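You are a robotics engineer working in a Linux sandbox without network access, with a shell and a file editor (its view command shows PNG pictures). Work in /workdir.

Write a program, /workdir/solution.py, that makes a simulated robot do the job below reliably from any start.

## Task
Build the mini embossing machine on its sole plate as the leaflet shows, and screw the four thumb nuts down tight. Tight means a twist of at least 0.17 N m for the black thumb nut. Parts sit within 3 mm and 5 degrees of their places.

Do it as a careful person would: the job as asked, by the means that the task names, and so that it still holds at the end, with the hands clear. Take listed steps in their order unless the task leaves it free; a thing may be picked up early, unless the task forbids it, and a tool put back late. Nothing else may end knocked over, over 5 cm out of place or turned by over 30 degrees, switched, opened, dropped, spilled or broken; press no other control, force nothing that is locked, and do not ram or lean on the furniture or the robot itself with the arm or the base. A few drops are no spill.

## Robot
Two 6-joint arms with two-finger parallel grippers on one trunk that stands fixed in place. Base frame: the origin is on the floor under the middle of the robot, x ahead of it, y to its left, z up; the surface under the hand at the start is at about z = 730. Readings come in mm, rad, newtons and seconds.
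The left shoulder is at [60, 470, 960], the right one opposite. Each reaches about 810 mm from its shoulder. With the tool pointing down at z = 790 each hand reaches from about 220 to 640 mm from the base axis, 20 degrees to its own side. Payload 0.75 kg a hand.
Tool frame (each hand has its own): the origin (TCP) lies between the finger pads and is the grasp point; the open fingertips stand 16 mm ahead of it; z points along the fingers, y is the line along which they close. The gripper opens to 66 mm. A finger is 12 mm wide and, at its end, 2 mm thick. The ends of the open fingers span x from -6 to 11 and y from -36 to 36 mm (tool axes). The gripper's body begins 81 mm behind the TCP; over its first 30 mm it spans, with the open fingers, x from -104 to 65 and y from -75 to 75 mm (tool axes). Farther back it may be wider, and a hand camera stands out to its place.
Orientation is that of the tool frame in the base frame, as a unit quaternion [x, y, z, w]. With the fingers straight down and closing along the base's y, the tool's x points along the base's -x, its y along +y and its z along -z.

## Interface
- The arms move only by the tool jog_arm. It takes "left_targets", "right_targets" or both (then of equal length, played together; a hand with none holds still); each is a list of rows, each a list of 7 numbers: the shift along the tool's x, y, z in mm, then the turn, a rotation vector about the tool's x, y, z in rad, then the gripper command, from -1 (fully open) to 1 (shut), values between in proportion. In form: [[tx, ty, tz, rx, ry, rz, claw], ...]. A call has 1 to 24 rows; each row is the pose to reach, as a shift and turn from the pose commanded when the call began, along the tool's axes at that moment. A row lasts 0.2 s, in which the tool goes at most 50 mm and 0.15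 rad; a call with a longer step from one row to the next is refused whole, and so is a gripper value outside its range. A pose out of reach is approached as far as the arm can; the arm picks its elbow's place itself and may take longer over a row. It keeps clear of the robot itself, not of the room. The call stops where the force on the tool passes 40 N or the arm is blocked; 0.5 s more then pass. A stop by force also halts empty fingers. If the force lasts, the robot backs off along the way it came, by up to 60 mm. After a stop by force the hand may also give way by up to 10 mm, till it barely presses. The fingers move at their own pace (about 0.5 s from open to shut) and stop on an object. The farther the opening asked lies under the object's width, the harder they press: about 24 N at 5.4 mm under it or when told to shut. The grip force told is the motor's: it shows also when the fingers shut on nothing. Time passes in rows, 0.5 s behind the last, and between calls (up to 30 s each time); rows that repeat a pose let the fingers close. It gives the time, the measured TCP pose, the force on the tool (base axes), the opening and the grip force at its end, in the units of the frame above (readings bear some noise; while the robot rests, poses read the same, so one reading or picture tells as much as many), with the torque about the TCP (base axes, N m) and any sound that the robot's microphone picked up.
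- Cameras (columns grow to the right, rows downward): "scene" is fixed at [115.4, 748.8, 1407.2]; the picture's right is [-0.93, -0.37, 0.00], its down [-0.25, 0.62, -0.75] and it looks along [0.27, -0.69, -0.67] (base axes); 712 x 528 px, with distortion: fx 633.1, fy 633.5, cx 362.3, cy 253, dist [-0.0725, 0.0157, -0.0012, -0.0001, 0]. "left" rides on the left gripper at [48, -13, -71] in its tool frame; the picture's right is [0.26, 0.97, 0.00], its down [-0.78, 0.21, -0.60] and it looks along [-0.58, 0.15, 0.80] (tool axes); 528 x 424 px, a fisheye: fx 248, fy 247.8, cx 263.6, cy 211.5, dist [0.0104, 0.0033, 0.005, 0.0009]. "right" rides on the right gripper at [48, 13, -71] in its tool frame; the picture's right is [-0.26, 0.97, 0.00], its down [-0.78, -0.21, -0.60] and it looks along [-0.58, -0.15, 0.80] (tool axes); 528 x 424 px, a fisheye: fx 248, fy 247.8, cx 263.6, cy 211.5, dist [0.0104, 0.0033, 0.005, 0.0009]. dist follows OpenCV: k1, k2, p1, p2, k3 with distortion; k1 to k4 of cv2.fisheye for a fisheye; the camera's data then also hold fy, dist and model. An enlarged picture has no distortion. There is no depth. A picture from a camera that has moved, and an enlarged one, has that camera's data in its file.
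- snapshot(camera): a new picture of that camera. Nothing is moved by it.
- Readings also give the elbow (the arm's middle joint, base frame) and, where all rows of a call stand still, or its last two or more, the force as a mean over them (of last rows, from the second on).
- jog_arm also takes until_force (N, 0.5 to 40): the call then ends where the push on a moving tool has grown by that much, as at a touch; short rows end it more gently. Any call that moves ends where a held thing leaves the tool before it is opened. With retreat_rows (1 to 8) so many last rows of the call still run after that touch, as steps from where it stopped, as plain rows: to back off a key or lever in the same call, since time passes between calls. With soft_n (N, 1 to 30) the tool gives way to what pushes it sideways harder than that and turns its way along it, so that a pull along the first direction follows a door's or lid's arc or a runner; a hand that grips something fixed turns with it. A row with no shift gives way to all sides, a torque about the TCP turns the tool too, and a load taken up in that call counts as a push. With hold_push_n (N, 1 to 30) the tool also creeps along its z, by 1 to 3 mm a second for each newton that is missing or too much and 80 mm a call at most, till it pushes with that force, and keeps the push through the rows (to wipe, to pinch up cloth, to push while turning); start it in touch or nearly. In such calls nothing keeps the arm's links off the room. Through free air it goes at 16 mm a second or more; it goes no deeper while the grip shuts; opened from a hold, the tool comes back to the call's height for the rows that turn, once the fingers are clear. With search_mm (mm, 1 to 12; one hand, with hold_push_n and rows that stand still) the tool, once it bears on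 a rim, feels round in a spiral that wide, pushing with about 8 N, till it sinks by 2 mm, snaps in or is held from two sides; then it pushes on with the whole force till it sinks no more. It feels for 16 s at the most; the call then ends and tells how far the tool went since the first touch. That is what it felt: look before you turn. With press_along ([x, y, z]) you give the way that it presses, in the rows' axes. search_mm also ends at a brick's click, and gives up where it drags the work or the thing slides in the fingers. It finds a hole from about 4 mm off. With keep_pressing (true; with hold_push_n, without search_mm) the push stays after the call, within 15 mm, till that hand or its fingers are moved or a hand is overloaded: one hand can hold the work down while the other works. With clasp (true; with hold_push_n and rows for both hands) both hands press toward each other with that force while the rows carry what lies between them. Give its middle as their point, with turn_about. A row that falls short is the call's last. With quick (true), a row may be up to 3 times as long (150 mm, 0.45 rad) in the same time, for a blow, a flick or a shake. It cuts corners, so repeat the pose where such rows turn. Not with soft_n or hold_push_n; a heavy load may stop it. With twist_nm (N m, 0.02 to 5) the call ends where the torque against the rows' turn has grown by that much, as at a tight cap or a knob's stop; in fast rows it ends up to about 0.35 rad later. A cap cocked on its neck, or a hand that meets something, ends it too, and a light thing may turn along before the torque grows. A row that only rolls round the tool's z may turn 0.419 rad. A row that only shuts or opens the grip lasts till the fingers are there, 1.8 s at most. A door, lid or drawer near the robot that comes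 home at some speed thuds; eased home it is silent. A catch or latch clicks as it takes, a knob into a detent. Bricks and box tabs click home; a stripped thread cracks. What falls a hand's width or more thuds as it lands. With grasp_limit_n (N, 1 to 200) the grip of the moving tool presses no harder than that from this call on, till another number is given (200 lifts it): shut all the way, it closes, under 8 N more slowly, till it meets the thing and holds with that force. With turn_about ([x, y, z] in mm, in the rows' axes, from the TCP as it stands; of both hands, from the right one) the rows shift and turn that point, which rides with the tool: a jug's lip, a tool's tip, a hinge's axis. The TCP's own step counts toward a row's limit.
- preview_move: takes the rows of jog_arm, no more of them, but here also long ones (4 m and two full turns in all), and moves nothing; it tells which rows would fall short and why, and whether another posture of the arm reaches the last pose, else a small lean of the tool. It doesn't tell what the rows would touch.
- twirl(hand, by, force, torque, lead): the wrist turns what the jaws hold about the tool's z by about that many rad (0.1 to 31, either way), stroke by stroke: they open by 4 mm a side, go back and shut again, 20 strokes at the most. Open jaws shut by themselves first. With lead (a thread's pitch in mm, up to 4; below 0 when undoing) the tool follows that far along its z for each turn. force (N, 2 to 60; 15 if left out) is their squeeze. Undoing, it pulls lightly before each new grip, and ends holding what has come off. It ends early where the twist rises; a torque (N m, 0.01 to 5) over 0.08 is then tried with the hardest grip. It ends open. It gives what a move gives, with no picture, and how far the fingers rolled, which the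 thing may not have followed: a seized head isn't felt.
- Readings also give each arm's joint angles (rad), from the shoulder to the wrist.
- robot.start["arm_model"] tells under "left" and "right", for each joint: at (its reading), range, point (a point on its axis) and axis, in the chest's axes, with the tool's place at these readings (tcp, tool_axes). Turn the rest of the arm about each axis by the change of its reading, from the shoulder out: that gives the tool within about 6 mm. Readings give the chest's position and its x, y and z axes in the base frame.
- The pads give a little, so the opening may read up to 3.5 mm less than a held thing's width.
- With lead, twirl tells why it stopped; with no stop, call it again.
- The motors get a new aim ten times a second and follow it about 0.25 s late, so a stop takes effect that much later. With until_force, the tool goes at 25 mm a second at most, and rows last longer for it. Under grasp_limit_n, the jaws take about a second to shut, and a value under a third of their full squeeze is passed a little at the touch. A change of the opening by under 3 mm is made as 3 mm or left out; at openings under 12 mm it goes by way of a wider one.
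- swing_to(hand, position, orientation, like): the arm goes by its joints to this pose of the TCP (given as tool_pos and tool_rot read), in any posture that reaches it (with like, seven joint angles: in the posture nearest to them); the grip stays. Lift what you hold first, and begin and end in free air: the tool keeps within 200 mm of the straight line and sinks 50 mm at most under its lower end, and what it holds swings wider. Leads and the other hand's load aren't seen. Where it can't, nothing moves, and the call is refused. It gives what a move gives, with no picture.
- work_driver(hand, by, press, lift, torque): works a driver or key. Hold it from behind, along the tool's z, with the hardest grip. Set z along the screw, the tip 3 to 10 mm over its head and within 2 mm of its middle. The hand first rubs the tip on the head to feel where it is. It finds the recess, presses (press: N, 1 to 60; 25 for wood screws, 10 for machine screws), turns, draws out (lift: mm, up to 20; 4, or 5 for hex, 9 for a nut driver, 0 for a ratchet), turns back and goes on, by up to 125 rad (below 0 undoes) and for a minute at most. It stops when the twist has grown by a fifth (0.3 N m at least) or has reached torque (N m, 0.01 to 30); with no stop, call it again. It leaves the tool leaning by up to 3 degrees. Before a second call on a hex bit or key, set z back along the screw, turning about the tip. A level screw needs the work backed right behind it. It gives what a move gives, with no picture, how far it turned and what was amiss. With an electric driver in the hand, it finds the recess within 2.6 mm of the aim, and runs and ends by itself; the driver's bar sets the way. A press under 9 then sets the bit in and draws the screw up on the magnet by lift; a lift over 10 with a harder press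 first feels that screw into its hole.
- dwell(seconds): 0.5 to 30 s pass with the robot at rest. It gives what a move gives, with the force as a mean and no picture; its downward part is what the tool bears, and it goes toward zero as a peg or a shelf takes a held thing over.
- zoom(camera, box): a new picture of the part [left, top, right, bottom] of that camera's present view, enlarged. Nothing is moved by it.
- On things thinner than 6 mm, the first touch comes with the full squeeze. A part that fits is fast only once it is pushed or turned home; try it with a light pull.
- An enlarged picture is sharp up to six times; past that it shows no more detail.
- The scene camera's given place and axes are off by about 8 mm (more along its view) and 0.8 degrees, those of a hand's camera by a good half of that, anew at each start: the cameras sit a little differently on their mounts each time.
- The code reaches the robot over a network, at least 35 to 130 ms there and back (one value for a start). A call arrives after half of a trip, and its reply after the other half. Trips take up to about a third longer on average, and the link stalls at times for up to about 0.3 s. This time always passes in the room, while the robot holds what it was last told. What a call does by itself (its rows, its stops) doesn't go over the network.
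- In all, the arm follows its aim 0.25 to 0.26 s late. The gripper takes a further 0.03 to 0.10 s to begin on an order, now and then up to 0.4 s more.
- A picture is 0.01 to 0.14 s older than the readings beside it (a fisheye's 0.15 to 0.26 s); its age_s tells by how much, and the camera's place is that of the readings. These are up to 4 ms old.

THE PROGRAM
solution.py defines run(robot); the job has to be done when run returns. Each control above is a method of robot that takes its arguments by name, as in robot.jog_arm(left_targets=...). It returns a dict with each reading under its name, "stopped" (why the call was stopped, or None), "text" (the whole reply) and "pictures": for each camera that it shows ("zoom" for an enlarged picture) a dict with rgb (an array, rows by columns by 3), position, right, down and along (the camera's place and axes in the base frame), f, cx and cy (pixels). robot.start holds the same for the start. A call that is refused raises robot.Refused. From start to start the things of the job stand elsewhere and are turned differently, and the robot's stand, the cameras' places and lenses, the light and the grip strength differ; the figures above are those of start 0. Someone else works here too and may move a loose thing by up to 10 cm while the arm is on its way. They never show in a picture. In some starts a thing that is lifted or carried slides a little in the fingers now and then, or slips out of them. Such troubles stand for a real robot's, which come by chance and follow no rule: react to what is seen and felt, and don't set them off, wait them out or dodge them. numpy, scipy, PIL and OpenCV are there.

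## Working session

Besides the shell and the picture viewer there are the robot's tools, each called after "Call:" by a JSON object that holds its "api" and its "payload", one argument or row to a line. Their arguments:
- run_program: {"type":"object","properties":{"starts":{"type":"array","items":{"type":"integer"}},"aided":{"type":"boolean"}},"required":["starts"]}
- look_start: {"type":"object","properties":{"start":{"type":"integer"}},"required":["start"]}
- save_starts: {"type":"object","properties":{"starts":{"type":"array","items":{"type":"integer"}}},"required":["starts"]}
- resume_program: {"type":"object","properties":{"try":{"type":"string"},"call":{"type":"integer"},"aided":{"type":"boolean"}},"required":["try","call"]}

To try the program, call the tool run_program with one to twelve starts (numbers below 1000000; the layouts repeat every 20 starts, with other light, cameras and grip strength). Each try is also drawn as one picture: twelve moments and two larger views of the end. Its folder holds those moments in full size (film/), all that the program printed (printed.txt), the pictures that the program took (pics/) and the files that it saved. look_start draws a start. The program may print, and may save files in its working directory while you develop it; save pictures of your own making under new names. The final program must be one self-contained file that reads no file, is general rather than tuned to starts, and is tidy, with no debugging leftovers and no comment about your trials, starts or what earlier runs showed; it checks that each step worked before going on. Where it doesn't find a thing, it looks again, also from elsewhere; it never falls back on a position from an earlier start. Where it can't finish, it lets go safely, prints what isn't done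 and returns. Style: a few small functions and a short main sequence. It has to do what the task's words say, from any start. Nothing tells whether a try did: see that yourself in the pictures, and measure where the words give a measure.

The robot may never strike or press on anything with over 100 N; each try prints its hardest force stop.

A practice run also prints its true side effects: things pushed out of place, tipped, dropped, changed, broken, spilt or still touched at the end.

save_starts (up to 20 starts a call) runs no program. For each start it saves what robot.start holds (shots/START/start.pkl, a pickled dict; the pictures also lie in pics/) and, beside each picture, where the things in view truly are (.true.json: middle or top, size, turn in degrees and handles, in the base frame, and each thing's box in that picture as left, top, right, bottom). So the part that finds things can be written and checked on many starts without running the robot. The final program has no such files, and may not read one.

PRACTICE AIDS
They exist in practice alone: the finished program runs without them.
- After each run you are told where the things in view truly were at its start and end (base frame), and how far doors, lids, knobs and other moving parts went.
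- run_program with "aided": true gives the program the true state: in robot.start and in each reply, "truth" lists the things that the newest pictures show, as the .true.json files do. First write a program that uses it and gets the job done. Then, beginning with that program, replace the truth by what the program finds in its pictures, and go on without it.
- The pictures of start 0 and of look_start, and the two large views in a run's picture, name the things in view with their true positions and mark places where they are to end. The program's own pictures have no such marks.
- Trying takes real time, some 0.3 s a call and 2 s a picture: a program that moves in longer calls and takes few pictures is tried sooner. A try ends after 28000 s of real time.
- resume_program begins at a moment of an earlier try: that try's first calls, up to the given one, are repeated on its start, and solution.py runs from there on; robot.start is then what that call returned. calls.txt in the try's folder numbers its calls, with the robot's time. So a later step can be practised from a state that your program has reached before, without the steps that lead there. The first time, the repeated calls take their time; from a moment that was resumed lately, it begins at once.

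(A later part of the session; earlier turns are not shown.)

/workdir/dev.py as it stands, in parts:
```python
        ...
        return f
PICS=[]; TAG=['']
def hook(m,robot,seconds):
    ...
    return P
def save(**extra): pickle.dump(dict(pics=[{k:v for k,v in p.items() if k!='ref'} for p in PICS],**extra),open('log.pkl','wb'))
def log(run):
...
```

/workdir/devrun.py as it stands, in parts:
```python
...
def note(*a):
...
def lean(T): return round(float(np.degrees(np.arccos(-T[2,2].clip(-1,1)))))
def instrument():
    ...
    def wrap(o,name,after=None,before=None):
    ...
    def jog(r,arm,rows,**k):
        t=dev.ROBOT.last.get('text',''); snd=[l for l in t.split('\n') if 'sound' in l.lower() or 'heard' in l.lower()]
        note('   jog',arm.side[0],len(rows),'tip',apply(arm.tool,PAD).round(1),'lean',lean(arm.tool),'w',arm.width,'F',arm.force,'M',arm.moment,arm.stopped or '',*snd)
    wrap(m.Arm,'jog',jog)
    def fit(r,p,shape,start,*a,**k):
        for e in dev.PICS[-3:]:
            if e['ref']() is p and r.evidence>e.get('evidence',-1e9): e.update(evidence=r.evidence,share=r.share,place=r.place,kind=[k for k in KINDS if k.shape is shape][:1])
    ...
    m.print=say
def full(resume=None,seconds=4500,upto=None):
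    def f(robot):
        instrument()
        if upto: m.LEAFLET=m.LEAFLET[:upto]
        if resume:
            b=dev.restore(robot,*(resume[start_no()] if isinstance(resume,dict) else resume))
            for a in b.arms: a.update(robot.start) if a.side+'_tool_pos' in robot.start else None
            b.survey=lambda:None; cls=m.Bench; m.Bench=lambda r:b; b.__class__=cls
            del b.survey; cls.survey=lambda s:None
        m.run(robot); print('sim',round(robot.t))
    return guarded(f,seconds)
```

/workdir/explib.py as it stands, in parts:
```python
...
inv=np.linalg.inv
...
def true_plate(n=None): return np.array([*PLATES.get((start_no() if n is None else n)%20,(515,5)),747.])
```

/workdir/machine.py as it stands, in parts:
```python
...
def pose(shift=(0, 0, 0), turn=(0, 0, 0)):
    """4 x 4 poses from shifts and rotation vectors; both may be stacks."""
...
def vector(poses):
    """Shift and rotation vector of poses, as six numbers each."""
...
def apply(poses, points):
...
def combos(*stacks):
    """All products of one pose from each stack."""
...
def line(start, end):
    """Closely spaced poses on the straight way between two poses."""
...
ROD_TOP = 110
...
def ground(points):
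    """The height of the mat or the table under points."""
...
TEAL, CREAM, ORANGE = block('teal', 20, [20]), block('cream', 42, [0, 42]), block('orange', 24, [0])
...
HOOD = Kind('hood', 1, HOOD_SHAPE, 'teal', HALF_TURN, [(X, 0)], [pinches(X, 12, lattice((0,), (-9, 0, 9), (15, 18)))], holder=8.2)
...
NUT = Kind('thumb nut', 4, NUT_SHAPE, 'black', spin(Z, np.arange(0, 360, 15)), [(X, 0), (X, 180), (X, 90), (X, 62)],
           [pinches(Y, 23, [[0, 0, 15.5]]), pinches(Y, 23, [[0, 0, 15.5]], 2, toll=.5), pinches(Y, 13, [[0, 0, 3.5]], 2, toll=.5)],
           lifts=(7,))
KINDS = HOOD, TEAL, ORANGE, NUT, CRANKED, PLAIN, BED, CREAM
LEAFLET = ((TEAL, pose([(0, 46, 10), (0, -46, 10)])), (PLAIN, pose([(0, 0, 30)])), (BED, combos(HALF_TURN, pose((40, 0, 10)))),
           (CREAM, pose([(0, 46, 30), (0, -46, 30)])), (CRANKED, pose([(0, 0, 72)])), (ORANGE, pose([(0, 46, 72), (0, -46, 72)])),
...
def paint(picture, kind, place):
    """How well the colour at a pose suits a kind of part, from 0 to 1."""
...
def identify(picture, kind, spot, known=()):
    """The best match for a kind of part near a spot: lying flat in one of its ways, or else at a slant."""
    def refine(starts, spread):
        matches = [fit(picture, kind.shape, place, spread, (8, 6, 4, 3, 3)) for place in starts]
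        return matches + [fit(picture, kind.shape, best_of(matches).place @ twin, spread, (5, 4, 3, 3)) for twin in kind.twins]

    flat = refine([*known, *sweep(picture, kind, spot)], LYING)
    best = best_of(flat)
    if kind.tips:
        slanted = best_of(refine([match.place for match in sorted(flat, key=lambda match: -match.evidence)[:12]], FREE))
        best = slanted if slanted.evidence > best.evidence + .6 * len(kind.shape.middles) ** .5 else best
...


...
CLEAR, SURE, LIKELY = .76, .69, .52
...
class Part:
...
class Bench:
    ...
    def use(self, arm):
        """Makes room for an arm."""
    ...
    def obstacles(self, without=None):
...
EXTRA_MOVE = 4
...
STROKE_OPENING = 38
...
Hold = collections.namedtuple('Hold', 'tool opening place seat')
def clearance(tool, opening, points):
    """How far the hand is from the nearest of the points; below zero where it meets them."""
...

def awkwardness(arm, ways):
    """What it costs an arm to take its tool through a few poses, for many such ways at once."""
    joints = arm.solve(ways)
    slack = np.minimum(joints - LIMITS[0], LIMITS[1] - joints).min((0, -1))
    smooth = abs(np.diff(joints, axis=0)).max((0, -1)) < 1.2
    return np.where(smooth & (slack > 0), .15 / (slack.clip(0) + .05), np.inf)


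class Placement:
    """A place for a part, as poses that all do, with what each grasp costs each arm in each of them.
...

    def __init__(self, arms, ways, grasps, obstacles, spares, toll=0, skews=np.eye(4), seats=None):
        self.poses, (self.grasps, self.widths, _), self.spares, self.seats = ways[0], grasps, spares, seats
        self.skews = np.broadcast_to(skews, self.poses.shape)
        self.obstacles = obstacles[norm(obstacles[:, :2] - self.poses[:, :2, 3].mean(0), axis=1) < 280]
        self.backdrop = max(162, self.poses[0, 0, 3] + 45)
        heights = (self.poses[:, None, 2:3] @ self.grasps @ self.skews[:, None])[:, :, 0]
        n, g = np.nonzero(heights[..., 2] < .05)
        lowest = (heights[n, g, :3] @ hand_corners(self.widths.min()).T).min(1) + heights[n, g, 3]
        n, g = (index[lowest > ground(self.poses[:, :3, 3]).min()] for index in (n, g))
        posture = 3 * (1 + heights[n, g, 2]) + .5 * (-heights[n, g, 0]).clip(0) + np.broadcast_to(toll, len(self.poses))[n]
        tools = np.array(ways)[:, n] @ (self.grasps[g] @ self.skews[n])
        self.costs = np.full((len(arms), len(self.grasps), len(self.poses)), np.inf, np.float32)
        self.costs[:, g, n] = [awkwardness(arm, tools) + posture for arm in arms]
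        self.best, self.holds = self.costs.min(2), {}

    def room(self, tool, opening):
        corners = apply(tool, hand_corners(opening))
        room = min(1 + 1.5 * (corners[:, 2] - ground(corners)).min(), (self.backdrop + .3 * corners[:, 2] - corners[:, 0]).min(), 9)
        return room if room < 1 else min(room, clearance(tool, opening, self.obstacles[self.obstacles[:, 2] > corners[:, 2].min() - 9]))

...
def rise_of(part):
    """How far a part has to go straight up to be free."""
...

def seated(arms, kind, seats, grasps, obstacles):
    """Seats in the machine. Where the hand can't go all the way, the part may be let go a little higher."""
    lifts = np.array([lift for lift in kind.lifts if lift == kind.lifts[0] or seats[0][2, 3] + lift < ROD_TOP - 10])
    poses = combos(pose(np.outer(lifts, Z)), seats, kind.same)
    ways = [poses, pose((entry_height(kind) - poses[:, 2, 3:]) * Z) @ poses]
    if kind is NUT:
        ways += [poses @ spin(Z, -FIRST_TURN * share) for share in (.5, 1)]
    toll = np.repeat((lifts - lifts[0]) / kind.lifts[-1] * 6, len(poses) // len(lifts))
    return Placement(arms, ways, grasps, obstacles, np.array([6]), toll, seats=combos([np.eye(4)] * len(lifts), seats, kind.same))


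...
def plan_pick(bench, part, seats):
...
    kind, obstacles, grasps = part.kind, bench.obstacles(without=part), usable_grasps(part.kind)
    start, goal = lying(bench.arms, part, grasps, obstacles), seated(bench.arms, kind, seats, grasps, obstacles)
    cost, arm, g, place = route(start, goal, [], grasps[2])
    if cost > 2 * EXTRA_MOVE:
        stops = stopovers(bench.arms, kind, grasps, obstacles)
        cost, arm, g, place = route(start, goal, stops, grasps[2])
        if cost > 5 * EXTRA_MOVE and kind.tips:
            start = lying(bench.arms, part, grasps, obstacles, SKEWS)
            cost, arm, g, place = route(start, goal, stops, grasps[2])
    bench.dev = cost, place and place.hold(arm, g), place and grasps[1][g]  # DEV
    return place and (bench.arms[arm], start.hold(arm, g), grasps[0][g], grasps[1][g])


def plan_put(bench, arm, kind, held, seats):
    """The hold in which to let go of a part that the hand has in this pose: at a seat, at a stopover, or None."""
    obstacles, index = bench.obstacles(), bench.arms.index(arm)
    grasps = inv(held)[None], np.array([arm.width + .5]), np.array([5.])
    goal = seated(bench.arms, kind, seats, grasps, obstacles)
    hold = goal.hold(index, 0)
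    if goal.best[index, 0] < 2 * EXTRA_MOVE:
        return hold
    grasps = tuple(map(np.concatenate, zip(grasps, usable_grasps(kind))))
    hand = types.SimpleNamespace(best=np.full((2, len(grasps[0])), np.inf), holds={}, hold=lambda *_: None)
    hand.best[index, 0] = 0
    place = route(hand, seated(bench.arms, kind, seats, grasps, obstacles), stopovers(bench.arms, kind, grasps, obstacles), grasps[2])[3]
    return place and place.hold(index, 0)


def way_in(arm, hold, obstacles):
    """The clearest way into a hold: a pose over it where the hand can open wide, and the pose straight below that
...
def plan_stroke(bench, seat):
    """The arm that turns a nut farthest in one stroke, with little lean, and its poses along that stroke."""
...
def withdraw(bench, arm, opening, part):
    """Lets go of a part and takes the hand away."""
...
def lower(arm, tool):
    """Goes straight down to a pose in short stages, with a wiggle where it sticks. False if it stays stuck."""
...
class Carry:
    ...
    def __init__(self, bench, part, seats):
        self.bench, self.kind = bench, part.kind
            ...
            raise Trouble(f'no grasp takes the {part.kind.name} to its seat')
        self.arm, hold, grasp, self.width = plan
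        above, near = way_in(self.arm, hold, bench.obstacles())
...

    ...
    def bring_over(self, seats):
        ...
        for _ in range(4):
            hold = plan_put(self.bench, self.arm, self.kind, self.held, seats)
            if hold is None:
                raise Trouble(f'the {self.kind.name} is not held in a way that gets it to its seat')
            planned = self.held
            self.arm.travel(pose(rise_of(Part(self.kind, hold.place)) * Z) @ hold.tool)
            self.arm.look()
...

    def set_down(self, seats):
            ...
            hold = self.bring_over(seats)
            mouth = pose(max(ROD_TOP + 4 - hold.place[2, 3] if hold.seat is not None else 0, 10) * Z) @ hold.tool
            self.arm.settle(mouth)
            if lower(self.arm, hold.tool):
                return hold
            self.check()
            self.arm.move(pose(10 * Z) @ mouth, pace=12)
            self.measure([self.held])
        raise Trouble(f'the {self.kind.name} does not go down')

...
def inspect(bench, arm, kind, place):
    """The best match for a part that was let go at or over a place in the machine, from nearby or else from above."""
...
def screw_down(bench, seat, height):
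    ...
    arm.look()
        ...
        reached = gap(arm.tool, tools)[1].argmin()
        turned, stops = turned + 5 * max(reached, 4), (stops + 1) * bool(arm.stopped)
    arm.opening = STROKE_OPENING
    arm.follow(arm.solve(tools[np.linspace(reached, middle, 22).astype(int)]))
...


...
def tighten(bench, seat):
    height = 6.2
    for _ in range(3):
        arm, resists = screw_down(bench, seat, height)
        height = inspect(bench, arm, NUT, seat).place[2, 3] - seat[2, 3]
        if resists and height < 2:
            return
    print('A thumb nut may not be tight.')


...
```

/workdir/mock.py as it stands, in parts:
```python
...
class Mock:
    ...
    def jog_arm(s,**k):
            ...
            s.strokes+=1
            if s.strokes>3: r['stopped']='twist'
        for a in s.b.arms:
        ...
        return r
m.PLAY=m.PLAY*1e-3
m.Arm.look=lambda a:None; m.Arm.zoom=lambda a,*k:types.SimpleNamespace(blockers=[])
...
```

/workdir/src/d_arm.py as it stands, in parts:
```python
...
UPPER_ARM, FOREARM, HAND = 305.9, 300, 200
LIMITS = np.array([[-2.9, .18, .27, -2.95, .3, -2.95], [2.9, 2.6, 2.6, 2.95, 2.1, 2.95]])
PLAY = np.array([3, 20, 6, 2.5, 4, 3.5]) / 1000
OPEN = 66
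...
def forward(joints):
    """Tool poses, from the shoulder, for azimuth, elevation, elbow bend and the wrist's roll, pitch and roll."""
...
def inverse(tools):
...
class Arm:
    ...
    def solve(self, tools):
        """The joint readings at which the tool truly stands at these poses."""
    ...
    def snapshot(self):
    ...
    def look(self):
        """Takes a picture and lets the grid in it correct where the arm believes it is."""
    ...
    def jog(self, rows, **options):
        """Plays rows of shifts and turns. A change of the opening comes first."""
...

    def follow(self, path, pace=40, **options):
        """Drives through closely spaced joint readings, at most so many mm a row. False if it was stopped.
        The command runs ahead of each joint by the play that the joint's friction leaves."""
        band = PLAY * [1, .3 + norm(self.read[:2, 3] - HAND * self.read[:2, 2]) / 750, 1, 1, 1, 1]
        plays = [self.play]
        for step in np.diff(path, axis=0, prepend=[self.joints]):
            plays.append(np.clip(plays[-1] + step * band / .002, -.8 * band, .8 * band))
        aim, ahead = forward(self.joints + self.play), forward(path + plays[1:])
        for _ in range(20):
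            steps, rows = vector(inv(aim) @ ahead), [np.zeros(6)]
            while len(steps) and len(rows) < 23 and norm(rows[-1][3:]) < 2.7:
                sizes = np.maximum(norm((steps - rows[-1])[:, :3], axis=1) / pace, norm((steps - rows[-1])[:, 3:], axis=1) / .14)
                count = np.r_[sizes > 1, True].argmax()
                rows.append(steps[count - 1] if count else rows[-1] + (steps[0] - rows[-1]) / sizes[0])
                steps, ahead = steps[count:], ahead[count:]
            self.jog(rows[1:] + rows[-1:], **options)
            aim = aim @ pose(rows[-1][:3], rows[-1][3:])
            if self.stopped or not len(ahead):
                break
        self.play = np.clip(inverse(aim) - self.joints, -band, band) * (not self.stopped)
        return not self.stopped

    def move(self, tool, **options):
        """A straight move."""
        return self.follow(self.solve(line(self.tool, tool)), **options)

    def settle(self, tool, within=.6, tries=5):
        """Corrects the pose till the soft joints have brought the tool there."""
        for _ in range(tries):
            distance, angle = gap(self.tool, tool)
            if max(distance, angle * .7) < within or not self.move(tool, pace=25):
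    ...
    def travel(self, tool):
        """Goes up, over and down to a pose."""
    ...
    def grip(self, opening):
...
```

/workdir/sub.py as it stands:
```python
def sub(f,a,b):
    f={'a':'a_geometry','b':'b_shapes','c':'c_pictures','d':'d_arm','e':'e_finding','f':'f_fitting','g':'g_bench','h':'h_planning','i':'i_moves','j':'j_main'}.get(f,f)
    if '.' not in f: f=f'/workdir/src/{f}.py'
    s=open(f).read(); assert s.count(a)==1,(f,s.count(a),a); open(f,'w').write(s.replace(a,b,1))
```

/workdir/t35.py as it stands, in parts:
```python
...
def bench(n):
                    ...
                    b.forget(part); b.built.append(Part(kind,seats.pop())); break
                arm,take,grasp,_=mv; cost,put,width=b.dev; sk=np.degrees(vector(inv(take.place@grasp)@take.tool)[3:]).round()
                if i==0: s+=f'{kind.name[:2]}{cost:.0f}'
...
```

```bash
cd /workdir; export OPENBLAS_NUM_THREADS=1; python3 - <<'E'
from sub import sub
s=open('src/d_arm.py').read()
a=s.index('    def follow('); b=s.index('    def move(')
s=s[:a]+'''    def follow(self, path, pace=40, **options):
        """Drives through joint readings, at most so many mm a row. False if it was stopped.
        The command runs ahead of each joint by the play that the joint's friction leaves."""
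        path = np.vstack([self.joints, path])
        progress = np.r_[0, np.cumsum(abs(np.diff(path, axis=0)).max(1) + 1e-9)]
        marks = np.linspace(0, progress[-1], int(progress[-1] / .004) + 2)
        path = np.array([np.interp(marks, progress, angles) for angles in path.T]).T
        radius = (UPPER_ARM * np.cos(path[:, 1]) + FOREARM * np.cos(path[:, 1] - path[:, 2]))[:, None]
        bands, plays = PLAY * np.where(SHOULDER, .5 + radius / 1050, 1), [self.play]
        for step, band in zip(np.diff(path, axis=0), bands):
            plays.append(np.clip(plays[-1] + step * band / .002, -band, band))
        aim, ahead = forward(self.joints + self.play), forward(path + plays)
        gone, k = np.r_[0, np.cumsum(norm(np.diff(forward(path)[:, :3, 3], axis=0), axis=1))], 0
        while k < len(path) - 1:
            steps, rows = vector(inv(aim) @ ahead), [np.zeros(6)]
            while k < len(path) - 1 and len(rows) < 23 and norm(rows[-1][3:]) < 2.7:
                sizes = norm((steps[k + 1:] - rows[-1]).reshape(-1, 2, 3), axis=2) / [46, .14]
                k += max(np.r_[(sizes > 1).any(1) | (gone[k + 1:] - gone[k] > pace), True].argmax(), 1)
                rows.append(steps[k])
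            self.jog(rows[1:] + rows[-1:], **options)
            aim = aim @ pose(rows[-1][:3], rows[-1][3:])
            if self.stopped:
                self.play = -SHOULDER * (radius[k] - 290) / 15000
                return False
        play = inverse(aim) - self.joints
        play += .5 * np.clip(plays[-1] - play, -.008, .008) * (abs(plays[-1]) > .9 * bands[-1])
        self.play = np.clip(play, -bands[-1] - .01, bands[-1] + .01)
        return True

'''+s[b:]
open('src/d_arm.py','w').write(s)
sub('d',"PLAY = np.array([3, 20, 6, 2.5, 4, 3.5]) / 1000","PLAY, SHOULDER = np.array([2.8, 19, 5.5, 2.2, 3.8, 3]) / 1000, np.eye(6)[1]")
sub('b',"pose((40, 0, 10))","pose((41, 0, 10))")
# leeway
sub('h','''def awkwardness(arm, ways):''','''def awkwardness(arm, ways, leeway=0):''')
sub('h',"LIMITS[1] - joints).min((0, -1))","LIMITS[1] - joints).min((0, -1)) + .04 * leeway")
sub('h',"toll=0, skews=np.eye(4), seats=None):","toll=0, skews=np.eye(4), seats=None, leeway=0):")
sub('h',"        self.skews = np.broadcast_to(skews, self.poses.shape)","        self.skews, self.leeway = np.broadcast_to(skews, self.poses.shape), leeway")
sub('h',"heights[..., 2] < .05","heights[..., 2] < .05 + .1 * leeway")
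sub('h',"lowest > ground(self.poses[:, :3, 3]).min()","lowest + leeway > ground(self.poses[:, :3, 3]).min()")
sub('h',"awkwardness(arm, tools) + posture","awkwardness(arm, tools, leeway) + posture")
sub('h',"""        return room if room < 1 else min(room, clearance(tool, opening, self.obstacles[self.obstacles[:, 2] > corners[:, 2].min() - 9]))""",
"""        if room + self.leeway > 1:
            room = min(room, clearance(tool, opening, self.obstacles[self.obstacles[:, 2] > corners[:, 2].min() - 9]))
        return room + self.leeway""")
sub('h',"def seated(arms, kind, seats, grasps, obstacles):","def seated(arms, kind, seats, grasps, obstacles, leeway=0):")
sub('h',"""    return Placement(arms, ways, grasps, obstacles, np.array([6]), toll, seats=combos([np.eye(4)] * len(lifts), seats, kind.same))""",
"""    seats = combos([np.eye(4)] * len(lifts), seats, kind.same)
    return Placement(arms, ways, grasps, obstacles, np.array([6]), toll, seats=seats, leeway=leeway)""")
sub('h',"""    goal = seated(bench.arms, kind, seats, grasps, obstacles)
    hold = goal.hold(index, 0)
    if goal.best[index, 0] < 2 * EXTRA_MOVE:
        return hold
""","""    goal = seated(bench.arms, kind, seats, grasps, obstacles, leeway=1)
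    hold = goal.hold(index, 0)
    if goal.best[index, 0] < (4 if direct else 1) * EXTRA_MOVE:
        return hold
""")
sub('h',"def plan_put(bench, arm, kind, held, seats):","def plan_put(bench, arm, kind, held, seats, direct):")
sub('h',"start.hold(arm, g), grasps[0][g], grasps[1][g])","start.hold(arm, g), grasps[0][g], grasps[1][g], place is goal)")
sub('h',"""The arm, hold, grasp and width with which to take a part toward one of its seats, or None.""","""The arm, hold, grasp and width with which to take a part toward a seat, and whether it goes there directly; or None.""")
sub('i',"self.arm, hold, grasp, self.width = plan","self.arm, hold, grasp, self.width, self.direct = plan")
sub('i',"self.held, seats)\n            if hold is None","self.held, seats, self.direct)\n            if hold is None")
sub('i',"            planned = self.held\n","            planned, self.direct = self.held, hold.seat is not None\n")
sub('t35.py',"arm,take,grasp,_=mv","arm,take,grasp,_,_=mv")
# paint
sub('f',"""    return best._replace(share=best.share * min(1, 1.5 * paint(picture, kind, best.place)) * (1.1 if kind.colour == 'steel' else 1))""",
"""    known = any(norm(apply(place, kind.shape.middle) - apply(best.place, kind.shape.middle)) < 6 for place in known)
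    colour = 1 if known else min(1, 1.5 * paint(picture, kind, best.place))
    return best._replace(share=best.share * colour * (1.1 if kind.colour == 'steel' else 1))""")
# mouth
sub('i',"""            mouth = pose(max(ROD_TOP + 4 - hold.place[2, 3] if hold.seat is not None else 0, 10) * Z) @ hold.tool
            self.arm.settle(mouth)
""","""            threaded = hold.seat is not None and self.kind in (TEAL, CREAM, ORANGE, HOOD, NUT)
            mouth = pose((ROD_TOP + 4 - hold.place[2, 3] if threaded else 13) * Z) @ hold.tool
            self.arm.move(pose(3 * Z) @ mouth, pace=15)
            self.arm.settle(mouth, within=.7 if hold.seat is not None else 2)
""")
sub('i',"            self.arm.move(pose(10 * Z) @ mouth, pace=12)\n            self.measure","            self.arm.move(pose(rise_of(Part(self.kind, hold.place)) * Z) @ hold.tool, pace=12)\n            self.measure")
# nuts
sub('i',"""        turned, stops = turned + 5 * max(reached, 4), (stops + 1) * bool(arm.stopped)
""","""        turned, stops = turned + 5 * max(reached, 4), (stops + 1) * ('torque' in (arm.stopped or ''))
        if abs(arm.width - 23) > 3:
            break
""")
sub('i',"""        height = inspect(bench, arm, NUT, seat).place[2, 3] - seat[2, 3]
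        if resists and height < 2:
            return
""","""        match = inspect(bench, arm, NUT, seat)
        height = np.clip(match.place[2, 3] - seat[2, 3] - 1, 0, height) * (match.share > LIKELY)
        if resists and height < 1.5:
            return
""")
sub('i',"height = 6.2","height = 5.7")
sub('mock.py',"r['stopped']='twist'","r['stopped']='torque'")
sub('mock.py',"m.PLAY=m.PLAY*1e-3","m.PLAY=m.PLAY*1e-3; m.SHOULDER=m.SHOULDER*1e-3")
# dev logging of control errors + probe
sub('devrun.py',"    def fit(r,p,shape","""    def fol(r,arm,path,pace=40,**k): dev.CTRL.append((dev.ROBOT.n,arm.side,bool(r),pace,arm.opening,*arm.before,path[-1].copy(),arm.joints.copy(),arm.play.copy(),len(path)))
    wrap(m.Arm,'follow',fol,lambda arm,*a,**k:setattr(arm,'before',(arm.joints.copy(),arm.play.copy())))
    def fit(r,p,shape""")
sub('devrun.py',"'sound' in l.lower() or 'heard' in l.lower()","any(w in l.lower() for w in('sound','heard','thud','crack','click','short'))")
sub('dev.py',"PICS=[]; TAG=['']","PICS=[]; TAG=['']; CTRL=[]")
sub('dev.py',"for p in PICS],**extra)","for p in PICS],ctrl=CTRL,**extra)")
sub('devrun.py',"def full(resume=None,seconds=4500,upto=None):","""def probe(bench,seat):
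    arm,stroke=m.plan_stroke(bench,seat); k0=max(len(stroke)//2-6,0)
    hold=Hold(stroke[k0],STROKE_OPENING,None,None); above,near=way_in(arm,hold,bench.obstacles())
    bench.use(arm).travel(above); arm.look(); arm.opening=STROKE_OPENING
    arm.follow(arm.solve(np.vstack([line(arm.tool,near),line(near,hold.tool)])),pace=10); arm.settle(hold.tool,within=1.2); arm.grip(0)
    from explib import true_plate
    out=[]
    for k in range(k0,min(k0+13,len(stroke))):
        arm.follow(arm.solve(stroke[k:k+1])); mz=arm.moment[2]
        arm.snapshot(); t=[t for t in dev.ROBOT.last.get('truth',[]) if 'nut' in t['name'] and norm(np.array(t['centre'][:2])-true_plate()[:2]-seat[:2,3])<8]
        out.append(f"{mz:.2f}/{t[0]['yaw'] if t else 0:.0f}")
    note('PROBE',seat[:2,3],'lean',lean(arm.tool),'grip',dev.ROBOT.grip,*out)
    withdraw(bench,arm,STROKE_OPENING,Part(NUT,seat))
def full(resume=None,seconds=4500,upto=None,probing=False):""")
sub('devrun.py',"        if upto:","""        if probing:
            tg=m.tighten
            def tighten(b,seat): tg(b,seat); probe(b,seat)
            m.tighten=tighten
        if upto:""")
sub('devrun.py',"        t=dev.ROBOT.last.get('text','');","        dev.ROBOT.grip=dev.ROBOT.last[arm.side+'_grasp_force']; t=dev.ROBOT.last.get('text','');")
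E
(timeout 550 python3 mock.py 0 10 2>&1 | tail -20) & (timeout 550 python3 mock.py 5 18 2>&1 | tail -20); wait; sed -i 's/run=full.*/run=full(seconds=4000,probing=True)/' solution.py; python3 -c "import solution"; free -m | head -2
```

```text
0 built 15 moves 16 calls 328 sim 642 cpu 18 {}
10 built 15 moves 18 calls 363 sim 716 cpu 17 {}
5 built 15 moves 18 calls 355 sim 704 cpu 19 {'teal b hand': (1, -1.1)}
18 built 15 moves 19 calls 385 sim 776 cpu 32 {}
               total        used        free      shared  buff/cache   available
Mem:            3984         368        3492          13         353        3616
```

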